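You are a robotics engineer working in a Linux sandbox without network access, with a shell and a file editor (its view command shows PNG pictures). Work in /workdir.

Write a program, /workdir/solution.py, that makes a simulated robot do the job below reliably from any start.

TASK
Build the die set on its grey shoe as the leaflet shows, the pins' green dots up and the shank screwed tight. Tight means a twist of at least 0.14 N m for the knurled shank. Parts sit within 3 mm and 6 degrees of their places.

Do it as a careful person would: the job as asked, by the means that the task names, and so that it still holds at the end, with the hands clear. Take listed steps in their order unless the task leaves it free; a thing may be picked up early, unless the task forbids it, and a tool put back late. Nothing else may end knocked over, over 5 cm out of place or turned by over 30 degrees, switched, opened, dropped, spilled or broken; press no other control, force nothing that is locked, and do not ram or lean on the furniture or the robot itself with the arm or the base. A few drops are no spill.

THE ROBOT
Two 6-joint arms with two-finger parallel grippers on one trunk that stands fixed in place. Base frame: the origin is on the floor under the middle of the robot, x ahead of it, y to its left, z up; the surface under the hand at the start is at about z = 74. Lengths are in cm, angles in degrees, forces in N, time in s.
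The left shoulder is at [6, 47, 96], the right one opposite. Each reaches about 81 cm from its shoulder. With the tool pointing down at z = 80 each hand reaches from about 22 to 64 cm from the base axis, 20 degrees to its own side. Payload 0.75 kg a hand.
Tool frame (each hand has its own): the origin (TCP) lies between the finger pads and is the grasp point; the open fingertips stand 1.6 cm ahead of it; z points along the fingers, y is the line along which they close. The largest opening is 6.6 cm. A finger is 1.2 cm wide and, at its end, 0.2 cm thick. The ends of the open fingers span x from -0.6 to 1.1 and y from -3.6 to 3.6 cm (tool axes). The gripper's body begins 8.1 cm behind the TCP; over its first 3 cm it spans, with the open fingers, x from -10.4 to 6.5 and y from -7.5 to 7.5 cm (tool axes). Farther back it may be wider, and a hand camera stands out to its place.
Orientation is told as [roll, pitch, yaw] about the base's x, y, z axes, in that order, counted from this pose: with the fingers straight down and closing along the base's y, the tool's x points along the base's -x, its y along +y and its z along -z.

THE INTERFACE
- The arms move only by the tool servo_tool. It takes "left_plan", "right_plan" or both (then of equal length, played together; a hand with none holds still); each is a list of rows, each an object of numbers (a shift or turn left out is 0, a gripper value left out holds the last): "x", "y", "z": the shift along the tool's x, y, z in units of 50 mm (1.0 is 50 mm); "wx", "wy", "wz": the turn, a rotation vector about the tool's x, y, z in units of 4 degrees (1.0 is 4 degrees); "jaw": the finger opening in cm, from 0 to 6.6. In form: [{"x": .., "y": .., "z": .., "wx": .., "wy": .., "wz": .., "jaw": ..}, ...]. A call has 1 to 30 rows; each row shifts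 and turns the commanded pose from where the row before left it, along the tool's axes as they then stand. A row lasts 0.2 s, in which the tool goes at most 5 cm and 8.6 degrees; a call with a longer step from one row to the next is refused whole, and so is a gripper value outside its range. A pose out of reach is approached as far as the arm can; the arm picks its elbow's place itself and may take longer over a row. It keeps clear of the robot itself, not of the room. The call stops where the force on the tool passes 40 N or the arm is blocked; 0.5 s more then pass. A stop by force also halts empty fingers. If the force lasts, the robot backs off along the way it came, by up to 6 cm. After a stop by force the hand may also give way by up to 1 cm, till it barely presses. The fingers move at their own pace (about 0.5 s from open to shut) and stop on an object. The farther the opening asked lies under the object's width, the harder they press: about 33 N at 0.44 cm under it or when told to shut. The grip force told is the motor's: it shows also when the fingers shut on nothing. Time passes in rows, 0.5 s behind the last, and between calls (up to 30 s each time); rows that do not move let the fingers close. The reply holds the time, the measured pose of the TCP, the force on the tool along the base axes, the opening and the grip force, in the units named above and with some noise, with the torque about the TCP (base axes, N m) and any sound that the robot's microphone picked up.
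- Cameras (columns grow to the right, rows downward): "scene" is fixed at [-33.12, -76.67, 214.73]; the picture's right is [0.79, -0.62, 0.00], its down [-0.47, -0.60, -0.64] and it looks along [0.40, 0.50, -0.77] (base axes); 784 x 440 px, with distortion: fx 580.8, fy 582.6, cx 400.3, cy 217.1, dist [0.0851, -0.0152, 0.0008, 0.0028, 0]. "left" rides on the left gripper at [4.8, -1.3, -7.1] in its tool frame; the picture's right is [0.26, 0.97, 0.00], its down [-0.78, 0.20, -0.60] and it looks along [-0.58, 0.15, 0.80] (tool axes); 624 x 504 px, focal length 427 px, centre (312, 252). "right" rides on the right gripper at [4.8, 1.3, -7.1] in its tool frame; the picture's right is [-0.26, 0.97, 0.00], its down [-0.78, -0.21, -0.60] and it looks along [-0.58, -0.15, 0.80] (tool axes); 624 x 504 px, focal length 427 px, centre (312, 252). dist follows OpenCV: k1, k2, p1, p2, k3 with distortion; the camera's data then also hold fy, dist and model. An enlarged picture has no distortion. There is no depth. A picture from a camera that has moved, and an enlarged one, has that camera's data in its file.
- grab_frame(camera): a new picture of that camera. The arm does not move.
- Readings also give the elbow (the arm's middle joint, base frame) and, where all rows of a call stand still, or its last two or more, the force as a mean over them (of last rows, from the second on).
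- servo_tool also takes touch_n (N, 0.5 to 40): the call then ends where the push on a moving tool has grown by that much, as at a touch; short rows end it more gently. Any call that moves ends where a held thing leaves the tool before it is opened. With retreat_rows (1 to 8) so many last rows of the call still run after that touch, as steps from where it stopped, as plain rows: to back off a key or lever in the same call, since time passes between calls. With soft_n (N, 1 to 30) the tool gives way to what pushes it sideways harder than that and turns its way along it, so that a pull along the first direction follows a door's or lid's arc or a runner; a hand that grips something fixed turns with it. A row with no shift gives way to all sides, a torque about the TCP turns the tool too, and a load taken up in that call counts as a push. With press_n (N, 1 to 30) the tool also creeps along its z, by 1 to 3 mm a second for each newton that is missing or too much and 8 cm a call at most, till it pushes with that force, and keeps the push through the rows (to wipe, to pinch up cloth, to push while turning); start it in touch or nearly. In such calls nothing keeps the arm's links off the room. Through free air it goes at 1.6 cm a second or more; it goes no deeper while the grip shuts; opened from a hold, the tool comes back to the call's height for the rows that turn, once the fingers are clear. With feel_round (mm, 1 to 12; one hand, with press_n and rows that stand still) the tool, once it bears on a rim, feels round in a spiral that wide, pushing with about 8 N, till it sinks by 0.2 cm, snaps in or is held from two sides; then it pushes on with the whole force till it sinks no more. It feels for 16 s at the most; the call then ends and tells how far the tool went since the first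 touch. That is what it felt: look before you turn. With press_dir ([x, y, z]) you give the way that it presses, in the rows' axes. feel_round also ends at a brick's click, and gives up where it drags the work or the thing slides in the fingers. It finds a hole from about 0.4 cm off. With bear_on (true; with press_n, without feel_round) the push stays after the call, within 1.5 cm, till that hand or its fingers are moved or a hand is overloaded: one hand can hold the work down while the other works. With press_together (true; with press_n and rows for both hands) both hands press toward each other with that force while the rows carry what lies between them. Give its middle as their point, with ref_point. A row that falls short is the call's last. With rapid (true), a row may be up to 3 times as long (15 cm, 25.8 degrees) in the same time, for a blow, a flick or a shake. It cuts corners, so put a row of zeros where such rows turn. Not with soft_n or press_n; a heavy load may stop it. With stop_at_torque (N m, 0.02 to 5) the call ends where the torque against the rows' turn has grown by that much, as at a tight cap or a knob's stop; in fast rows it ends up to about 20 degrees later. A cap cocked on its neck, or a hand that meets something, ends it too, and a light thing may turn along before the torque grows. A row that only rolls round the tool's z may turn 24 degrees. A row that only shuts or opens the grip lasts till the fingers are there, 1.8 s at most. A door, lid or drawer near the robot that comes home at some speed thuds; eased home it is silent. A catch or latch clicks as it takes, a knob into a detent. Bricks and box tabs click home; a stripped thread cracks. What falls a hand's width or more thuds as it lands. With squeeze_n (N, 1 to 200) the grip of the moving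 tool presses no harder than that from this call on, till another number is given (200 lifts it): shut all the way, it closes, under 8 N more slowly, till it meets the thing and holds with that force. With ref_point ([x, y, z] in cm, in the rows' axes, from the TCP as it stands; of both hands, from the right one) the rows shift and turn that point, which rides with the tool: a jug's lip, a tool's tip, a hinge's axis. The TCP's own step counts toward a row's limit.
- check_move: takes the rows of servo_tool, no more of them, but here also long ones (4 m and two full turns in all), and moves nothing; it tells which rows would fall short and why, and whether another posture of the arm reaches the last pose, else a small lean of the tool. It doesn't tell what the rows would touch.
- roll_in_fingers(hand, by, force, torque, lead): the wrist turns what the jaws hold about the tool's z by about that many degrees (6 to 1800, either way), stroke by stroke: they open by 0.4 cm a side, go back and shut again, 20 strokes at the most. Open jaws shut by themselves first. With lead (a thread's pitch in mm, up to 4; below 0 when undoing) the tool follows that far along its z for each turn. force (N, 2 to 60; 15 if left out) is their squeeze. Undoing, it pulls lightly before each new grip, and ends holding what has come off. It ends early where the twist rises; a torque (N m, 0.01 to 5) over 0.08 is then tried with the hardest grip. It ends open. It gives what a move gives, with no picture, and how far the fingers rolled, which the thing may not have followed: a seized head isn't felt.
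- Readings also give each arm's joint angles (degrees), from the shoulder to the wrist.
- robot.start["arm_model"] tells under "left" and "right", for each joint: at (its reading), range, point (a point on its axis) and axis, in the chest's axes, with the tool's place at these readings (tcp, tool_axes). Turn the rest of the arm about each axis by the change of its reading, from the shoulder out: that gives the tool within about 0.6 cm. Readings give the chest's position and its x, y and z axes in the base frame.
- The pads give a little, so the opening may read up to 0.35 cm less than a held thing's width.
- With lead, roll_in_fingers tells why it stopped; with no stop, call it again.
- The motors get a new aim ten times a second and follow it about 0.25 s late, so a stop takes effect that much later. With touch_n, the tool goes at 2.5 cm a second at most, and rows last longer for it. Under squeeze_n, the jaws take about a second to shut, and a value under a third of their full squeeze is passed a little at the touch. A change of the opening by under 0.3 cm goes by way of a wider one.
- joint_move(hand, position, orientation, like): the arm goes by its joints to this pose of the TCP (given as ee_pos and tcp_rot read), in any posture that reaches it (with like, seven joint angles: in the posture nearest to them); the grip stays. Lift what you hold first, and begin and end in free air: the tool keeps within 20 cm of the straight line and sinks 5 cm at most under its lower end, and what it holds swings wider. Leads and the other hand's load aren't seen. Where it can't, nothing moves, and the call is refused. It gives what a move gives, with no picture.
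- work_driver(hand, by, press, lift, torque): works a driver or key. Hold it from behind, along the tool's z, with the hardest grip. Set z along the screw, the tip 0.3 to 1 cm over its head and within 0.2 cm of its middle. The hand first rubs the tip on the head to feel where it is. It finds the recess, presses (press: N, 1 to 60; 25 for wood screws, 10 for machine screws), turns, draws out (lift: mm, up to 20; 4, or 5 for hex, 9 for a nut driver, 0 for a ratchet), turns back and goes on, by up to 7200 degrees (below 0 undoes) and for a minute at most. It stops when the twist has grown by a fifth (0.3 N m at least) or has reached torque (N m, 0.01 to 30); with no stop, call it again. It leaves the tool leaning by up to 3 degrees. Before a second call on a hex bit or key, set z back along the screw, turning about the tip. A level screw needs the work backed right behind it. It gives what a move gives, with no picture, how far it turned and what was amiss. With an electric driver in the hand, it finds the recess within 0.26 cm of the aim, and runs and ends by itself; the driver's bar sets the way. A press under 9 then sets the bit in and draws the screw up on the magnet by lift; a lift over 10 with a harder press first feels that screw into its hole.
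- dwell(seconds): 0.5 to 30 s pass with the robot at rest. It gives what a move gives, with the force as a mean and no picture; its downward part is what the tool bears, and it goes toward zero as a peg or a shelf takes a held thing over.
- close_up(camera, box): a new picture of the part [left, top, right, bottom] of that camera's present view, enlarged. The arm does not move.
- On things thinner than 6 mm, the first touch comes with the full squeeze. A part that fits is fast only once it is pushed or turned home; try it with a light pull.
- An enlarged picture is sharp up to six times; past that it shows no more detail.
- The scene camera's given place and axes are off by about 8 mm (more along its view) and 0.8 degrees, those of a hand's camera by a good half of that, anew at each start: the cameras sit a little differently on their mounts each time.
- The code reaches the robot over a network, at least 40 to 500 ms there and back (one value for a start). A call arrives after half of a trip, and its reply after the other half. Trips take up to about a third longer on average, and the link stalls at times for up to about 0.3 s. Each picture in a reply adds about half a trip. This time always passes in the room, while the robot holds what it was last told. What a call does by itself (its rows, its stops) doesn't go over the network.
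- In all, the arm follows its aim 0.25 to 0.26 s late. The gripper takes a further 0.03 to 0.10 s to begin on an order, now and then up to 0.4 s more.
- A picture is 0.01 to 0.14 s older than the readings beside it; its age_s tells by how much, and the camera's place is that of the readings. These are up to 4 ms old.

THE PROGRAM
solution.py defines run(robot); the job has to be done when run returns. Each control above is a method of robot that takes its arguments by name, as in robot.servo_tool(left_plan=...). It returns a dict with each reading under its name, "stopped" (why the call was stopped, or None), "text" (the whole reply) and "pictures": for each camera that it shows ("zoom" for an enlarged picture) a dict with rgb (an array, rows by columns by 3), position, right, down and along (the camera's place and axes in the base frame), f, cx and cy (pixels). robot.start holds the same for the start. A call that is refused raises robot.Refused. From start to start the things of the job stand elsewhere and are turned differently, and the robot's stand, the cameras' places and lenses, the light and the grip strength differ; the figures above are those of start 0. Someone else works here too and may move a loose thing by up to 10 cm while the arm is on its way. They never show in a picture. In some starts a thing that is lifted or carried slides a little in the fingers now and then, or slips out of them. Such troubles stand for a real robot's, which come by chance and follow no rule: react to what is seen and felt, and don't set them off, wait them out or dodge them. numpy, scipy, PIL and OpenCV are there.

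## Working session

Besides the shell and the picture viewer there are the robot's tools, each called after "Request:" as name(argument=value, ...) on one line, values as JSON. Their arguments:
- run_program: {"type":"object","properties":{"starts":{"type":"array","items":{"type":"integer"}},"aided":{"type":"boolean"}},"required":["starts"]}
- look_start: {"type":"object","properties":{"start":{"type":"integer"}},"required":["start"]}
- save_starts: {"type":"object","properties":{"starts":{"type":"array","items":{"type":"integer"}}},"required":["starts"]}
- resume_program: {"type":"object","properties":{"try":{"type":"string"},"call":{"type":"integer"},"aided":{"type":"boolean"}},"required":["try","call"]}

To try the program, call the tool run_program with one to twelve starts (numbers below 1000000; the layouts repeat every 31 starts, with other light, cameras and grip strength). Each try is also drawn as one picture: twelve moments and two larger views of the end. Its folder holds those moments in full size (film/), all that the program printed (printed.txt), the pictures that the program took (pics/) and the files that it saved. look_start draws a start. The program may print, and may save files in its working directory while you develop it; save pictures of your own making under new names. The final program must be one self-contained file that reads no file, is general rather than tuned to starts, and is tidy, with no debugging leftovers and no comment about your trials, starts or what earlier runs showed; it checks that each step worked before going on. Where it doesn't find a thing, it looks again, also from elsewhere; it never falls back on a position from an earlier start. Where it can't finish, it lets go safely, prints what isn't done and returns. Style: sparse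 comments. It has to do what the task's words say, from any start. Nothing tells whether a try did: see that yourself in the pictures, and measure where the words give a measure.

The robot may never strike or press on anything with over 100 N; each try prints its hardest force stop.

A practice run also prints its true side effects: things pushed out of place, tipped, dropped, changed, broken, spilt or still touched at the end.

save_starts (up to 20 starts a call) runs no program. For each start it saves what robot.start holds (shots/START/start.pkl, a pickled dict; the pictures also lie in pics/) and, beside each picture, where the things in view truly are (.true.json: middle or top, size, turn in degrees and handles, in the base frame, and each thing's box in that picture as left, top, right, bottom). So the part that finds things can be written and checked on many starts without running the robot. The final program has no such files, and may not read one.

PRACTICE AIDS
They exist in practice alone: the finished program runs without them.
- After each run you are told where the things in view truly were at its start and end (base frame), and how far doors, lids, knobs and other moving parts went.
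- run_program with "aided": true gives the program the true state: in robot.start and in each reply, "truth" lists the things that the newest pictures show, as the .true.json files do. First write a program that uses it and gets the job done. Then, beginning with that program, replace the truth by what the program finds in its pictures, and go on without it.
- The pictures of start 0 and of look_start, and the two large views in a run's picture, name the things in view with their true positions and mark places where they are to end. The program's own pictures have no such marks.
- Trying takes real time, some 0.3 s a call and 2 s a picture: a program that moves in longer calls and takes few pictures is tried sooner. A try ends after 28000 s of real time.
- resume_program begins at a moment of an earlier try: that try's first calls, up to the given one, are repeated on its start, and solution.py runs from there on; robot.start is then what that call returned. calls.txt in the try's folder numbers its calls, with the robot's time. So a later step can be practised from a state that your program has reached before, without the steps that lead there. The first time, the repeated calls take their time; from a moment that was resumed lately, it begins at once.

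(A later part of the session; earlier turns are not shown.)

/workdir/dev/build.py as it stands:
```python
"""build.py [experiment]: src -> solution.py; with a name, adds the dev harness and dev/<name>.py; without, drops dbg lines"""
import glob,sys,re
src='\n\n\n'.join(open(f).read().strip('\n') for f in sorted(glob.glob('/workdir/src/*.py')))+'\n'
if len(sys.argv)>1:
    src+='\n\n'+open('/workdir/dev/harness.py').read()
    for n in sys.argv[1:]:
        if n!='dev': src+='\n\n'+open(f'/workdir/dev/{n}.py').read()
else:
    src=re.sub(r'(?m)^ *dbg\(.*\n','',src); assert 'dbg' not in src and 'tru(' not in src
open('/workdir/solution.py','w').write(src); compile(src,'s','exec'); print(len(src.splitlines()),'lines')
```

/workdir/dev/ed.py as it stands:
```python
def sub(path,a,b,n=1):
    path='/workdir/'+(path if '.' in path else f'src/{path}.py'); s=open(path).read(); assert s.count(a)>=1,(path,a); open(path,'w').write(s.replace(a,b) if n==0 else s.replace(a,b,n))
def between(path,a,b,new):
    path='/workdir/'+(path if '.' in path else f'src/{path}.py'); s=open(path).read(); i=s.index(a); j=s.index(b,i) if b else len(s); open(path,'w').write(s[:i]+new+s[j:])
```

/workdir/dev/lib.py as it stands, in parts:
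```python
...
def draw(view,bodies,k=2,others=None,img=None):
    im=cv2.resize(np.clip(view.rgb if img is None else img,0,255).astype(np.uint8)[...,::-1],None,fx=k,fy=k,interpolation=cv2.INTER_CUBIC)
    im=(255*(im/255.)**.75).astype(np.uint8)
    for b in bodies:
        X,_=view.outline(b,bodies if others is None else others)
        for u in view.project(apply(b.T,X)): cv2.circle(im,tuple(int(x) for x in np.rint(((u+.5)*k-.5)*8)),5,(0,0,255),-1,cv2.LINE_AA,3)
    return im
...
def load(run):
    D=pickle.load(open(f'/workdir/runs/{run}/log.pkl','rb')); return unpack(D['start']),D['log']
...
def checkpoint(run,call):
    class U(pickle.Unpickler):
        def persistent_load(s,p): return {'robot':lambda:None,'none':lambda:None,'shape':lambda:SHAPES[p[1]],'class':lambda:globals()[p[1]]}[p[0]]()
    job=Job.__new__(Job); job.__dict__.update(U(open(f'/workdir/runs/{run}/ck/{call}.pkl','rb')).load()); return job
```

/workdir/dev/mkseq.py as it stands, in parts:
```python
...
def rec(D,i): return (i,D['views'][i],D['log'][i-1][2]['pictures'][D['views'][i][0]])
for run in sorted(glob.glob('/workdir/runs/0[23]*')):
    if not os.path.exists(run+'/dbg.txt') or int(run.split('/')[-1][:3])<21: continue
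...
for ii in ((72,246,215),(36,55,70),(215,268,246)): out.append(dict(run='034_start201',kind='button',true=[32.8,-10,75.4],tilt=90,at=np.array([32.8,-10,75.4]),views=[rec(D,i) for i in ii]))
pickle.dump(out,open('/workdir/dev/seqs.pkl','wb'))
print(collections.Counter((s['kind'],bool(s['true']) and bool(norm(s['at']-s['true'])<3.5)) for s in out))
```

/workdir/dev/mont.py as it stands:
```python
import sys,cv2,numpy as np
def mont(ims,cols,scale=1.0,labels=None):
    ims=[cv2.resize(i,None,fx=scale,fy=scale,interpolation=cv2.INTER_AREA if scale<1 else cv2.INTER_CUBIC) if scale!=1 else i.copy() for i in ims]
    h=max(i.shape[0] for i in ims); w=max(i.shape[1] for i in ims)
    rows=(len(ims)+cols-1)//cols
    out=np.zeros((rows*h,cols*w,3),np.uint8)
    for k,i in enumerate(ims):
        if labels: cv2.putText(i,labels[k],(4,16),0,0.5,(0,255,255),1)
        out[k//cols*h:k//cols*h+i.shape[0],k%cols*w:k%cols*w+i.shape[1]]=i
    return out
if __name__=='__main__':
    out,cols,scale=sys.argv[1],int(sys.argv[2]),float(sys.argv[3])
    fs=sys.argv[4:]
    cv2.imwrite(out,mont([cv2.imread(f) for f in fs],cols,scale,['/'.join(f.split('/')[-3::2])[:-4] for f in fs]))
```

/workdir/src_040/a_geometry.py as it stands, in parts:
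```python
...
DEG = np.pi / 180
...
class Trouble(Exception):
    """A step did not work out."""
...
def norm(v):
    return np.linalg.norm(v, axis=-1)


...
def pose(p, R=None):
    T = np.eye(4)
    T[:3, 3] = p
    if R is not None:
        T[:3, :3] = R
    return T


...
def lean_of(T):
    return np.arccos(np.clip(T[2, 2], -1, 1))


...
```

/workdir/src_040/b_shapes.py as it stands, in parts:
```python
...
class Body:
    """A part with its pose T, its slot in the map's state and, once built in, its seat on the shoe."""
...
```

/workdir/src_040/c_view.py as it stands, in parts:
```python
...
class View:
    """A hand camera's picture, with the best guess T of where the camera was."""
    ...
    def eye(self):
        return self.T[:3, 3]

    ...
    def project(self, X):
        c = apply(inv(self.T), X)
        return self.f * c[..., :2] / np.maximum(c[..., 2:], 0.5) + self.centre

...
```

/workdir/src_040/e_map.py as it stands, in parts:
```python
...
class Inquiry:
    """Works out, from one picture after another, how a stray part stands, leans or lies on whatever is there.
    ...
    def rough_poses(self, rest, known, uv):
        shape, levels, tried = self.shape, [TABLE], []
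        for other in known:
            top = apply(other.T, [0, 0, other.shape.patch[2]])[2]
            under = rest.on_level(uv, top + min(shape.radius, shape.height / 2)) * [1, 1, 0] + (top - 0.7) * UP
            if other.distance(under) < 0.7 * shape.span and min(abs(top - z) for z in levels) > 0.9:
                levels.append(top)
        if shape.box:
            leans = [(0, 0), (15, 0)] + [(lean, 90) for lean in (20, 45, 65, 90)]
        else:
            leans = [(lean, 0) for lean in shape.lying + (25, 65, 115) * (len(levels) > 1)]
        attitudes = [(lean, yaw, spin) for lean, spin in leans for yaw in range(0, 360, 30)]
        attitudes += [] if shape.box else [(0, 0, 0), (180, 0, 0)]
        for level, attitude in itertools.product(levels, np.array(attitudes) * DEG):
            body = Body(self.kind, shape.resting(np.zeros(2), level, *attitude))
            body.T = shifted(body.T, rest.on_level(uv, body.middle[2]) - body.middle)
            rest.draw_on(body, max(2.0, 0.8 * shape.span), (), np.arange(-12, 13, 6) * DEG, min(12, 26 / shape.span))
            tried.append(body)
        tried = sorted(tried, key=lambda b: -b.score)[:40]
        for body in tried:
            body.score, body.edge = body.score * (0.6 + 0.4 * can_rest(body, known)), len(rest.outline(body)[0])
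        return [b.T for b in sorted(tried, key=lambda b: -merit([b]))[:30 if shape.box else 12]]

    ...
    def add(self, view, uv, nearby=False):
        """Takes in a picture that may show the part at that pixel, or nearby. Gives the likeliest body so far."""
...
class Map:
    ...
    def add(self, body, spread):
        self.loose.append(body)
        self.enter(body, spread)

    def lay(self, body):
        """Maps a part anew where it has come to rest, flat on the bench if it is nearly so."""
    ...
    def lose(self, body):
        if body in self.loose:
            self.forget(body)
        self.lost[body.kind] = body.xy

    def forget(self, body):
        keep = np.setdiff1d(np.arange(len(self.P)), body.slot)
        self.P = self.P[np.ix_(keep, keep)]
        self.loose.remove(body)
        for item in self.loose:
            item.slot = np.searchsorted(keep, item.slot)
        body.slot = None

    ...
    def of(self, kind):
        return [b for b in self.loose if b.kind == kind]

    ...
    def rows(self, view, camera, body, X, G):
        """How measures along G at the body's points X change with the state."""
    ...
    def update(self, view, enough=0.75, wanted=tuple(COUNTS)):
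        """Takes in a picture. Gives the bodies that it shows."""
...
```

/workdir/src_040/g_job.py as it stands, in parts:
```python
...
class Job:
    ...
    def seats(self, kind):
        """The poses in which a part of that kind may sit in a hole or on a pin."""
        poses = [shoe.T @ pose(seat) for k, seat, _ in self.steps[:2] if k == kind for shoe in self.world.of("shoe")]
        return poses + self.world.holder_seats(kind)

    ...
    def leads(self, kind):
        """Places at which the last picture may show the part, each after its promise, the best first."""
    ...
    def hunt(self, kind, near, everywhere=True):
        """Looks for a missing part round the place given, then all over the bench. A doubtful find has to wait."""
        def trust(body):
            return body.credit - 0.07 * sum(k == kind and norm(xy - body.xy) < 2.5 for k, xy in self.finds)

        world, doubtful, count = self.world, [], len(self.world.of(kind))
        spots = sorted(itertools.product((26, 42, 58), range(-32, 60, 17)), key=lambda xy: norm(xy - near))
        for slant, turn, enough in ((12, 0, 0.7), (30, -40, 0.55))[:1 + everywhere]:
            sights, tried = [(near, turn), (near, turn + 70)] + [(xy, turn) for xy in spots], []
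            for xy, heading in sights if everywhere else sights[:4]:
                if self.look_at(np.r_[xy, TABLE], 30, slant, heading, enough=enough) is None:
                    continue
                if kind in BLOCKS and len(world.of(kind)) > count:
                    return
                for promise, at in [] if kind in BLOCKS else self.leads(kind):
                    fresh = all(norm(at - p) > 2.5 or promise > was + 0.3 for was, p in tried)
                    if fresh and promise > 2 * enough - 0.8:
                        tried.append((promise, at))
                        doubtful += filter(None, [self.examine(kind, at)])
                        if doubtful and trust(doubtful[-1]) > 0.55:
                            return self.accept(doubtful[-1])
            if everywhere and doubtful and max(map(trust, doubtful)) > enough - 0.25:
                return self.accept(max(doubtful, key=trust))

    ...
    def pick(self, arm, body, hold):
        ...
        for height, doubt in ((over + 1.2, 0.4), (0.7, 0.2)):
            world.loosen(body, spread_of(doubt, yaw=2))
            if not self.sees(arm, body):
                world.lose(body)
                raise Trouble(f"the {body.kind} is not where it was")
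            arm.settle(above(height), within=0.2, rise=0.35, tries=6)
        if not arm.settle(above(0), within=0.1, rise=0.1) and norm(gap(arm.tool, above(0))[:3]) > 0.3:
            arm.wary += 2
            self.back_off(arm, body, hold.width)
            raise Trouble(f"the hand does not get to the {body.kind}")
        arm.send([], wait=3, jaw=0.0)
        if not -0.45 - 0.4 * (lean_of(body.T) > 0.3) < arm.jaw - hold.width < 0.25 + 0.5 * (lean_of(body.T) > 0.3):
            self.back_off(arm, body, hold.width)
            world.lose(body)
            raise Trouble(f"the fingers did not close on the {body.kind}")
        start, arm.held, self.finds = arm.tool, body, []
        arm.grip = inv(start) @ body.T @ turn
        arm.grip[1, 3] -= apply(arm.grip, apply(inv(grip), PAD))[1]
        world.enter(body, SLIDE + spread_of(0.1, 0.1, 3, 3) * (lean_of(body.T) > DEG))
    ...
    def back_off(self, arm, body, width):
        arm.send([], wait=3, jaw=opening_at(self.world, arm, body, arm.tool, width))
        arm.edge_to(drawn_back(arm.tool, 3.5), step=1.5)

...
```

```bash
cd /workdir; cat > dev/t_424.py <<'E'
from lib import *
job=checkpoint('041_start424',119); w=job.world; arm=job.arms[0]; w.forget(w.of('pin')[0]); arm.jaw=6.6
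def feed(n,**k):
    p=json.load(open(f'/workdir/runs/040_start424/pics/{n}_left.json')); p['rgb']=cv2.imread(f'/workdir/runs/040_start424/pics/{n}_left.png')[...,::-1].copy()
    v=View(p,arm.mount,arm.jaw,arm.tint); R=v.told[:3,:3]@arm.nominal[:3,:3].T; rows=np.vstack(arm.pairs)
    v.arm,v.read=arm,pose(v.told[:3,3]-np.c_[R,np.eye(3)]@np.linalg.lstsq(rows[:,:6],rows[:,6],rcond=None)[0],R)
    seen=w.update(v,**k); job.view=v
    return v,(n,('left',v.T,v.mount,v.jaw,v.tint,[(b.kind,b.T) for b in w.bodies],w.leaflet.T),{**p,'rgb':cv2.imencode('.png',p['rgb'])[1]}),seen
ims=[];S=[]
for lead,ex,pk in ((198,(201,203,206),(209,212)),(223,(226,228,231),(233,237)),(244,(247,249,252),(254,257))):
    arm.jaw=6.6
    v,_,_=feed(lead,enough=.7); L=job.leads('pin'); print([(round(a,2),b) for a,b in L]); at=L[0][1]
    q=Inquiry(w,'pin',job.seats('pin')); b=Body('pin',pose(at)); s=dict(run='040_start424',kind='pin',true=None,tilt=None,at=at,views=[]); S.append(s)
    for n in ex:
        v,rec,_=feed(n,enough=1); s['views'].append(rec); b=q.add(v,v.project(at),nearby=b.credit<.6); at=b.middle if b.credit>.45 else at
        print(n,b.middle,lean_of(b.T)/DEG,b.credit,[(round(x.score,2),round(x.fit,2)) for x in q.rivals[0]]); ims.append(draw(v,[b],1,w.bodies,img=v.rgb*(.6+.4*q.pictures[-1][1].heed[...,None])))
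    w.lay(b); arm.jaw=3.8
    for n in pk:
        v,_,seen=feed(n); print(' pick',b in seen,b.score,b.fit)
    ims.append(draw(v,w.bodies,1))
    if b in w.loose: w.forget(b)
cv2.imwrite('/workdir/v/a.png',mont(ims,4,.65)); pickle.dump(S,open('/workdir/dev/seq424.pkl','wb'))
E
python3 dev/t_424.py
```

```text
 leads [(np.float64(0.37), array([43.314, 17.68 , 77.527])), (np.float64(0.96), array([36.892, 18.623, 80.042])), (np.float64(1.23), array([36.9  , 19.912, 80.034]))]
[(np.float64(1.23), array([36.9  , 19.912, 80.034])), (np.float64(0.96), array([36.892, 18.623, 80.042])), (np.float64(0.37), array([43.314, 17.68 , 77.527]))]
201 [38.691 18.74  77.606] 94.0951486125749 0.5541784015122272 [(np.float64(0.28), 0.35)]
203 [39.403 19.663 77.559] 91.05246129985952 0.5436101571271609 [(np.float64(0.22), 0.28), (np.float64(0.32), 0.47)]
206 [36.438 16.913 77.583] 89.00320298674501 0.6214057355313245 [(np.float64(0.29), 0.37), (np.float64(0.27), 0.46), (np.float64(0.39), 0.41)]
 pick True 0.4505346119403839 0.3658626079559326
 pick True 0.4003647565841675 0.3514750301837921
 leads [(np.float64(0.44), array([41.52 , 18.871, 77.49 ])), (np.float64(0.9), array([36.284, 16.201, 77.655])), (np.float64(0.65), array([38.867, 18.754, 77.487])), (np.float64(0.84), array([36.288, 16.204, 77.638])), (np.float64(0.31), array([ 45.819, -14.99 ,  77.607]))]
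[(np.float64(0.9), array([36.284, 16.201, 77.655])), (np.float64(0.84), array([36.288, 16.204, 77.638])), (np.float64(0.65), array([38.867, 18.754, 77.487])), (np.float64(0.44), array([41.52 , 18.871, 77.49 ])), (np.float64(0.31), array([ 45.819, -14.99 ,  77.607]))]
226 [35.781 15.871 77.687] 89.56982801582195 0.4735306575711456 [(np.float64(0.24), 0.4)]
228 [36.422 16.918 77.626] 87.11173732482787 0.5241996514306388 [(np.float64(0.14), 0.3), (np.float64(0.38), 0.45)]
231 [36.412 16.899 77.688] 93.35963207882897 0.6869285347830113 [(np.float64(0.23), 0.41), (np.float64(0.4), 0.49), (np.float64(0.4), 0.52)]
 pick True 0.4307306408882141 0.36836007237434387
 pick True 0.39742738008499146 0.379469633102417
 leads [(np.float64(0.43), array([39.978, 18.731, 80.032])), (np.float64(0.8), array([36.238, 16.202, 77.559])), (np.float64(0.62), array([38.822, 18.752, 77.501])), (np.float64(0.73), array([36.233, 16.199, 77.586])), (np.float64(0.28), array([ 46.822, -12.897,  75.099]))]
[(np.float64(0.8), array([36.238, 16.202, 77.559])), (np.float64(0.73), array([36.233, 16.199, 77.586])), (np.float64(0.62), array([38.822, 18.752, 77.501])), (np.float64(0.43), array([39.978, 18.731, 80.032])), (np.float64(0.28), array([ 46.822, -12.897,  75.099]))]
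247 [35.693 15.897 77.59 ] 90.19699291575814 0.5523767125610255 [(np.float64(0.28), 0.41)]
249 [35.693 15.897 77.59 ] 89.80300708424187 0.5122959864181007 [(np.float64(0.28), 0.41), (np.float64(0.24), 0.42)]
252 [35.825 16.318 77.538] 90.00048272842291 0.675793046228954 [(np.float64(0.27), 0.41), (np.float64(0.36), 0.48), (np.float64(0.38), 0.49)]
 pick True 0.41072922945022583 0.36740198731422424
 pick True 0.4219302237033844 0.32586655020713806
```

View /workdir/v/a.png

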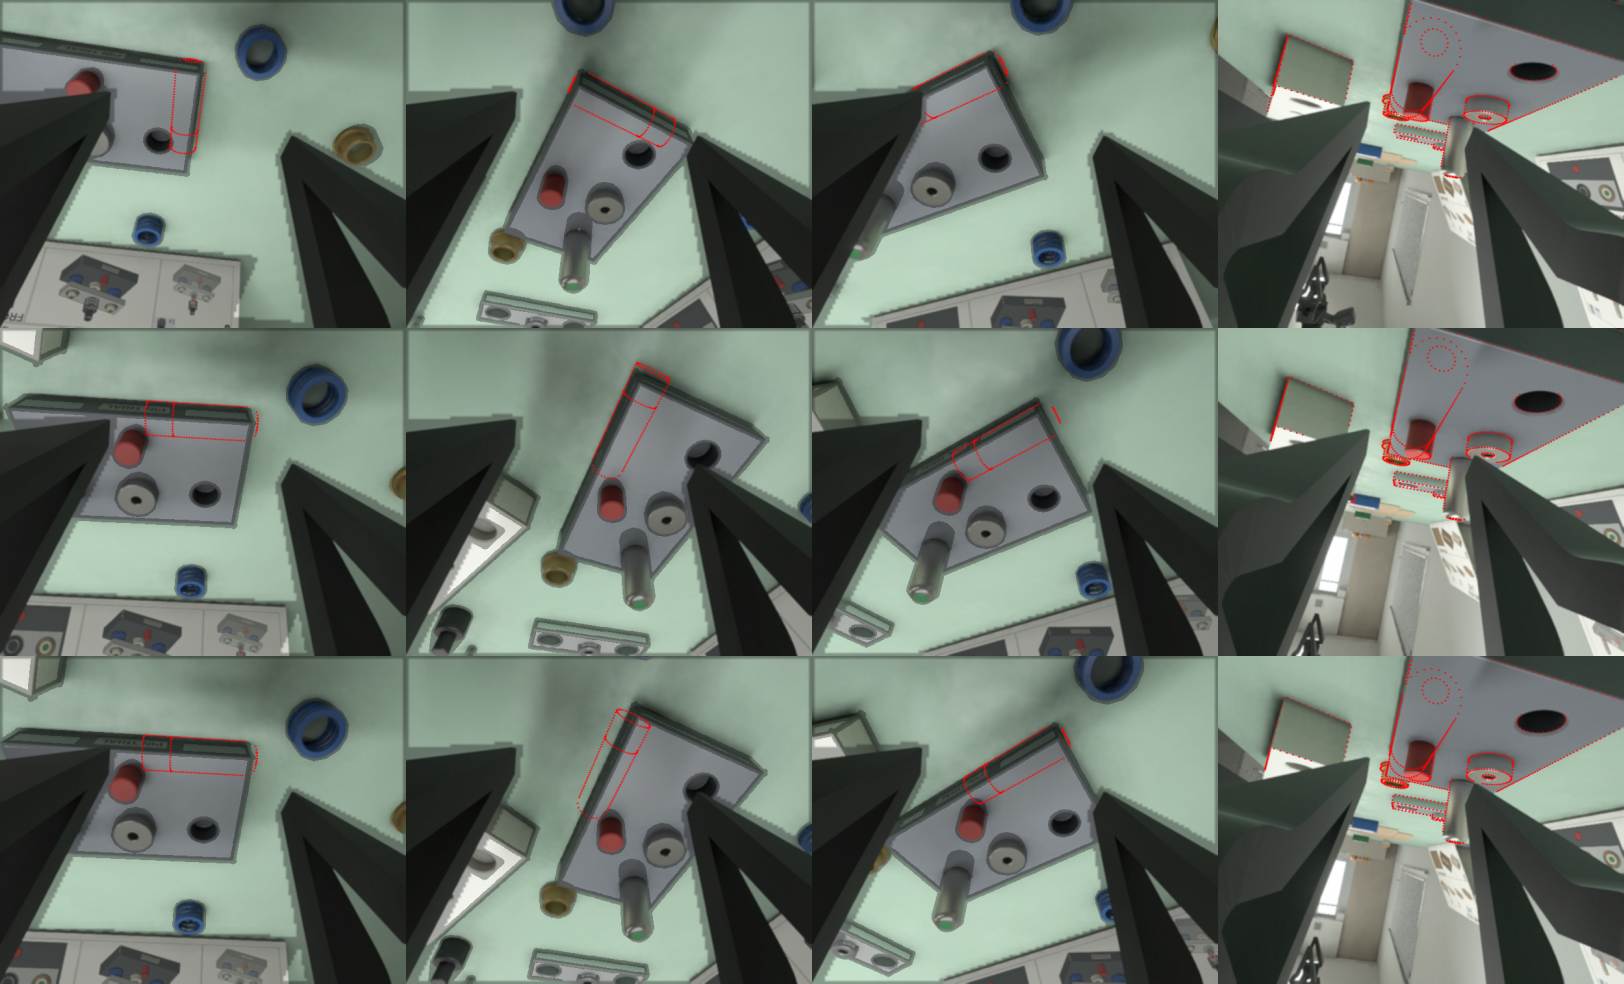

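```bash
cd /workdir; sed -i "s#/workdir/runs/0\[23\]\*#/workdir/runs/0[2-9]*#" dev/mkseq.py; sed -i "s#^pickle.dump(out,open('/workdir/dev/seqs.pkl','wb'))#out+=pickle.load(open('/workdir/dev/seq424.pkl','rb'))\nD=pickle.load(open('/workdir/runs/039_start332/log.pkl','rb'))\nfor ii in ((357,359,361),(409,411,413)): out.append(dict(run='039_start332',kind='bush',true=[44.1,10.5,78.5],tilt=49,at=np.array([44.1,10.5,78.5]),views=[rec(D,i) for i in ii]))\n&#" dev/mkseq.py; python3 dev/mkseq.py; nproc; time dev/inq
```

```text
Counter({('button', False): 37, ('shank', True): 21, ('button', True): 20, ('punch', True): 19, ('spring', True): 18, ('pin', True): 17, ('plate', True): 16, ('post', True): 14, ('bush', True): 13, ('shank', False): 8, ('punch', False): 5, ('plate', False): 4, ('pin', False): 3})
2
Still running in the background as job /tmp/bash_jobs.1000/5ef77fb893d3 (pid 11930).
```

```bash
cd /workdir; cat /tmp/bash_jobs.1000/5ef77fb893d3/stdout /tmp/bash_jobs.1000/5ef77fb893d3/stderr; ps aux | grep t_inq | head
```

```text
Counter({('button', False): 37, ('shank', True): 21, ('button', True): 20, ('punch', True): 19, ('spring', True): 18, ('pin', True): 17, ('plate', True): 16, ('post', True): 14, ('bush', True): 13, ('shank', False): 8, ('punch', False): 5, ('plate', False): 4, ('pin', False): 3})
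2
agent    12161  0.0  0.0   4320  2616 ?        S    05:09   0:00 grep t_inq
```

```bash
cd /workdir; cat /tmp/bash_jobs.1000/5ef77fb893d3/stdout /tmp/bash_jobs.1000/5ef77fb893d3/stderr; cp dev/inq0.pkl dev/inq0_040.pkl; cp dev/inq1.pkl dev/inq1_040.pkl; python3 - <<'E'
import sys; sys.path.insert(0,'dev')
from lib import *
A=sum((pickle.load(open(f'/workdir/dev/inq{i}.pkl','rb')) for i in (0,1)),[]); R=collections.defaultdict(list)
for s,res,im,t in A:
    b=Body(s['kind'],res[-1][0]); lean=lean_of(b.T)/DEG
    ok=s['true'] and norm(b.middle-s['true'])<1.3 and (abs(lean-s['tilt'])<12 or s['kind']=='spring' and abs(180-lean-s['tilt'])<12)
    if ok: R[s['kind']].append((round(res[-1][1],2),int(s['tilt']),round(s['true'][2]-74,1)))
for k in R: print(k,[f'{a:.2f}/{b}/{c}' for a,b,c in sorted(R[k])[:8]])
E
```

```text
Counter({('button', False): 37, ('shank', True): 21, ('button', True): 20, ('punch', True): 19, ('spring', True): 18, ('pin', True): 17, ('plate', True): 16, ('post', True): 14, ('bush', True): 13, ('shank', False): 8, ('punch', False): 5, ('plate', False): 4, ('pin', False): 3})
2
bush WRONG 0.34[039/332/313 e1.1 3/49] 0.35[039/332/409 e1.2 1/49] 0.35[039/332/419 e0.1 1/49] 0.40[039/332/357 e0.4 66/49]
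bush ok 0.89 1.02 1.06 1.12 1.13 1.13 1.17 1.18 1.19
button WRONG 0.83[025/127/29 e1.6 1/0] 1.10[027/143/41 e1.5 1/0]
button ok 0.64L 0.68L 0.69L 0.70L 0.73L 0.76 1.10 1.13 1.18 1.20 1.21 1.21 1.27 1.28
button phantom 0.26 0.27 0.28 0.30L 0.33 0.34 0.34 0.34L 0.37L 0.37 0.38 0.42 0.47L 0.51L
pin ok 0.92L 0.93L 0.93L 0.98L 0.98L 1.00L 1.04L 1.04L 1.10 1.11 1.12 1.14 1.29 1.30
pin phantom 0.64 0.69 0.69
plate WRONG 1.04[028/143/455 e1.5 62/61]
plate ok 1.04 1.09 1.11 1.12 1.14 1.16 1.17 1.18 1.18 1.19 1.20 1.20 1.22 1.23
plate phantom 0.00 0.27 0.35 0.42
post WRONG 1.17[025/127/116 e1.3 2/0]
post ok 0.57 0.64 0.74 0.80 0.87 0.88 0.89 0.92 0.93 0.94 0.94 1.10 1.20
punch ok 0.62L 0.65L 0.66 0.67L 0.72L 0.73L 0.74L 0.77L 0.79L 0.80L 0.88L 0.95 1.05 1.07
punch phantom 0.00L 0.07L 0.38 0.40 0.46
shank ok 1.19 1.20 1.21 1.21 1.22 1.22 1.22 1.23 1.25 1.27 1.30 1.30 1.31 1.35
shank phantom 0.20 0.32 0.35 0.40 0.46 0.48 0.48 0.56
spring WRONG 1.00[041/424/192 e1.4 1/0] 1.03[021/104/126 e3.0 1/90] 1.14[027/143/232 e1.4 0/180]
spring ok 0.93 0.94 0.94 0.95 0.97 1.02 1.04 1.07 1.09 1.11 1.13 1.16 1.16 1.17
time 67.53296518325806

real	22m47.214s
user	43m32.026s
sys	0m1.947s
spring ['0.72/0/1.1', '0.93/0/3.6', '0.94/0/1.1', '0.94/90/1.7', '0.95/0/1.1', '0.97/0/3.6', '1.02/0/1.1', '1.04/0/1.1']
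post ['0.57/90/4.9', '0.64/91/4.9', '0.74/90/0.9', '0.80/90/0.9', '0.87/90/0.9', '0.88/90/4.9', '0.89/90/0.9', '0.92/90/0.9']
punch ['0.54/83/0.7', '0.58/83/0.7', '0.59/0/9.1', '0.61/83/0.7', '0.62/0/3.9', '0.62/83/0.7', '0.65/83/0.7', '0.66/0/3.9']
bush ['0.89/0/1.0', '1.02/0/1.0', '1.06/0/1.0', '1.12/0/1.0', '1.13/0/1.0', '1.13/0/3.5', '1.17/0/1.0', '1.18/0/1.0']
pin ['0.78/90/1.1', '0.87/90/1.1', '0.92/90/1.1', '0.92/90/1.1', '0.93/90/1.1', '0.93/90/1.1', '0.98/90/1.1', '0.98/90/1.1']
button ['0.49/90/1.4', '0.52/90/1.4', '0.56/90/1.4', '0.56/90/1.4', '0.60/90/1.5', '0.61/90/1.4', '0.64/0/5.0', '0.64/90/1.4']
shank ['0.85/7/9.9', '1.07/110/1.7', '1.14/110/1.7', '1.17/0/2.4', '1.18/110/1.7', '1.18/110/1.7', '1.19/110/1.7', '1.19/110/1.7']
plate ['0.82/17/5.1', '1.04/0/1.1', '1.09/0/1.1', '1.11/0/1.1', '1.12/0/1.1', '1.14/3/5.5', '1.16/0/1.1', '1.17/0/1.1']
```

View /workdir/v/a.png

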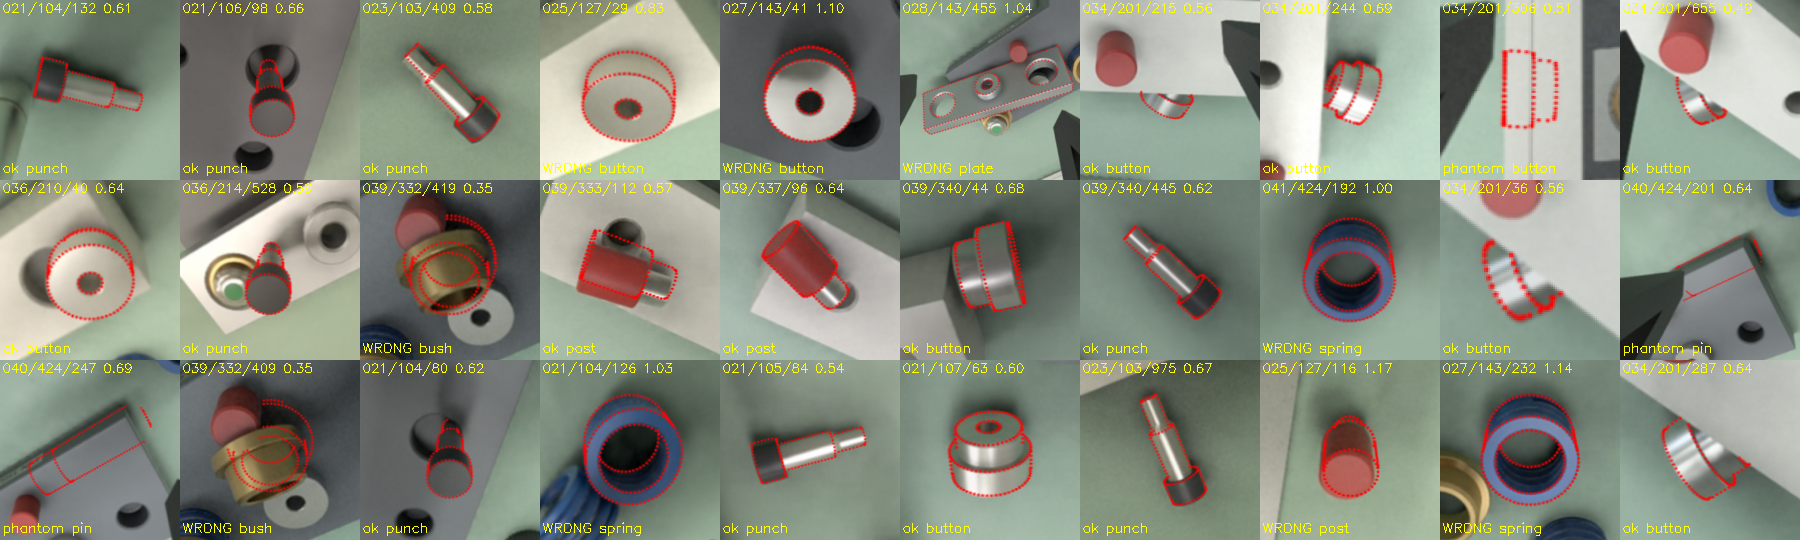

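```bash
cd /workdir; cd dev; python3 - <<'E'
from ed import *
sub('e_map','shape.lying + (25, 65, 115) * (len(levels) > 1)]','shape.lying + (22, 45, 68, 120, 145) * (len(levels) > 1)]')
sub('g_job','''                        if doubtful and trust(doubtful[-1]) > 0.55:''','''                        if doubtful and trust(doubtful[-1]) > (0.55 if kind in ("button", "post", "punch") else 0.72):''')
sub('g_job','''            self.back_off(arm, body, hold.width)
            world.lose(body)
            raise Trouble(f"the fingers did not close''','''            self.finds += [(body.kind, body.xy)] * (2 if arm.jaw < 0.6 else 0)
            self.back_off(arm, body, hold.width)
            world.lose(body)
            raise Trouble(f"the fingers did not close''')
E
cd ..; time K=bush dev/inq
```

```text
bush ok 0.55 0.59 0.62 0.63 0.89 1.02 1.06 1.12 1.13 1.13 1.17 1.18 1.19
time 48.92993950843811
real	2m13.125s
user	3m41.683s
sys	0m0.822s
```

View /workdir/v/a.png

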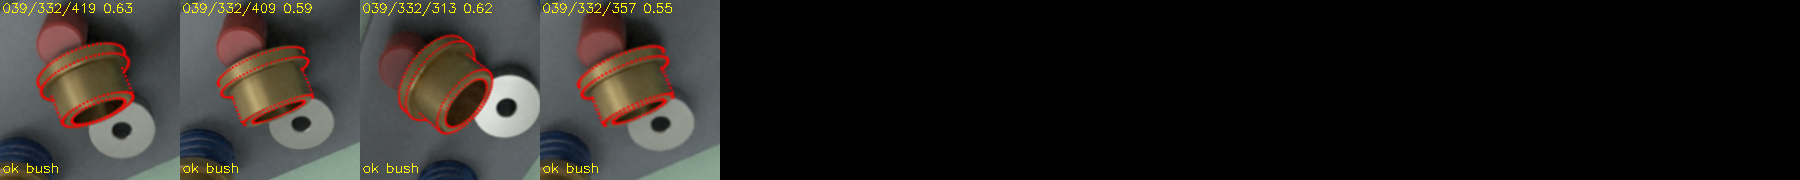

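```bash
cd /workdir; cd dev; python3 - <<'E'
from ed import *
sub('g_job','''(0.55 if kind in ("button", "post", "punch") else 0.72)''','''(0.72 if kind in ("pin", "shank") else 0.55)''')
E
cd ..; ls runs/039_start332/ck; echo "039_start332 309" > dev/resume.txt; python3 dev/build.py x_resume
```

```text
118.pkl
150.pkl
162.pkl
201.pkl
22.pkl
230.pkl
263.pkl
297.pkl
309.pkl
351.pkl
471.pkl
55.pkl
83.pkl
2071 lines
```

Request:
resume_program(try="039_start332", call=309, aided=true)

```text
start 332: the program ran to its end; ended at 940 s after 314 calls; force stops 1, the hardest at 40 N; side effects: none; picture: runs/042_start332/film.png
truly, at the start (base frame, cm): passed pin middle [50.2, -1.0, 77.6], turned -123.0 degrees; die spring middle [39.2, 41.9, 75.1], turned 92.0 degrees; guide bush middle [31.5, 42.8, 75.0], turned -40.0 degrees; passed pin middle [61.4, 20.2, 77.6], turned 60.0 degrees; die spring middle [39.2, 33.3, 75.1], turned 96.0 degrees; guide bush middle [34.4, 25.0, 75.0], turned -47.0 degrees; die button middle [40.9, -5.2, 78.1], turned -101.0 degrees; stop post middle [38.6, -16.9, 78.6], turned -101.0 degrees; top plate middle [50.5, -15.5, 75.1], turned 77.0 degrees; round punch middle [28.1, -7.5, 76.4], turned -25.0 degrees; knurled shank middle [33.0, 14.3, 76.4], turned -142.0 degrees; punch holder middle [39.7, -11.1, 76.0], turned -101.0 degrees; die shoe middle [45.1, 10.5, 75.2], turned -90.0 degrees; leaflet middle [79.2, 8.8, 87.3], turned -94.0 degrees
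truly, at the end (base frame, cm): passed pin middle [46.7, 4.9, 78.1], turned -123.0 degrees; guide bush middle [46.9, 16.1, 79.7], turned -69.0 degrees; passed pin middle [46.8, 16.1, 78.1], turned 10.0 degrees; guide bush middle [46.7, 4.9, 79.7], turned -135.0 degrees; stop post middle [42.0, 10.5, 77.1], turned -71.0 degrees; top plate middle [46.8, 10.6, 80.4], turned 89.0 degrees; knurled shank middle [46.8, 10.6, 83.2], turned -142.0 degrees; spool carton middle [35.6, -50.5, 75.6], turned -87.0 degrees; card box left inner wall middle [41.6, -62.6, 74.1], turned to 0.0 degrees (shut 90.0, open 0.0); card box left front ear middle [31.9, -70.0, 74.1], turned to 0.0 degrees (shut 90.0, open 0.0); card box left wall top middle [41.6, -66.0, 74.1], turned to 0.0 degrees (shut 90.0, open 0.0); card box left outer wall middle [41.6, -69.5, 74.1], turned to 0.0 degrees (shut 90.0, open 0.0)
truly, parts that move: card box left inner wall turns from 90 (shut) to 0 (open) degrees: 0 at the start, 0 to 0 on the way, 0 at the end; card box left front ear turns from 90 (shut) to 0 (open) degrees: 0 at the start, 0 to 0 on the way, 0 at the end; card box left wall top turns from 90 (shut) to 0 (open) degrees: 0 at the start, 0 to 0 on the way, 0 at the end; card box left outer wall turns from 90 (shut) to 0 (open) degrees: 0 at the start, 0 to 0 on the way, 0 at the end
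The die set is built, and its shank is tightened with 0.26 N m.
```

```bash
cd /workdir; dev/s 042 "examine"; python3 dev/build.py x_drop
```

```text
## 042_start332 [622]  screwed ([46.8, 10.6, 83.2], [80.7, 85.6], 0, -142.0)
[313] examine bush [44.18 10.26 78.6] 47.62 0.49 ([44.1, 10.5, 78.5], [75.9, 81.1], 49, -66.0)
[315] examine bush [44.17 10.32 78.6] 48.89 0.65 ([44.1, 10.5, 78.5], [75.9, 81.1], 49, -66.0)
[317] examine bush [44.17 10.32 78.6] 48.89 0.61 ([44.1, 10.5, 78.5], [75.9, 81.1], 49, -66.0)
2075 lines
```

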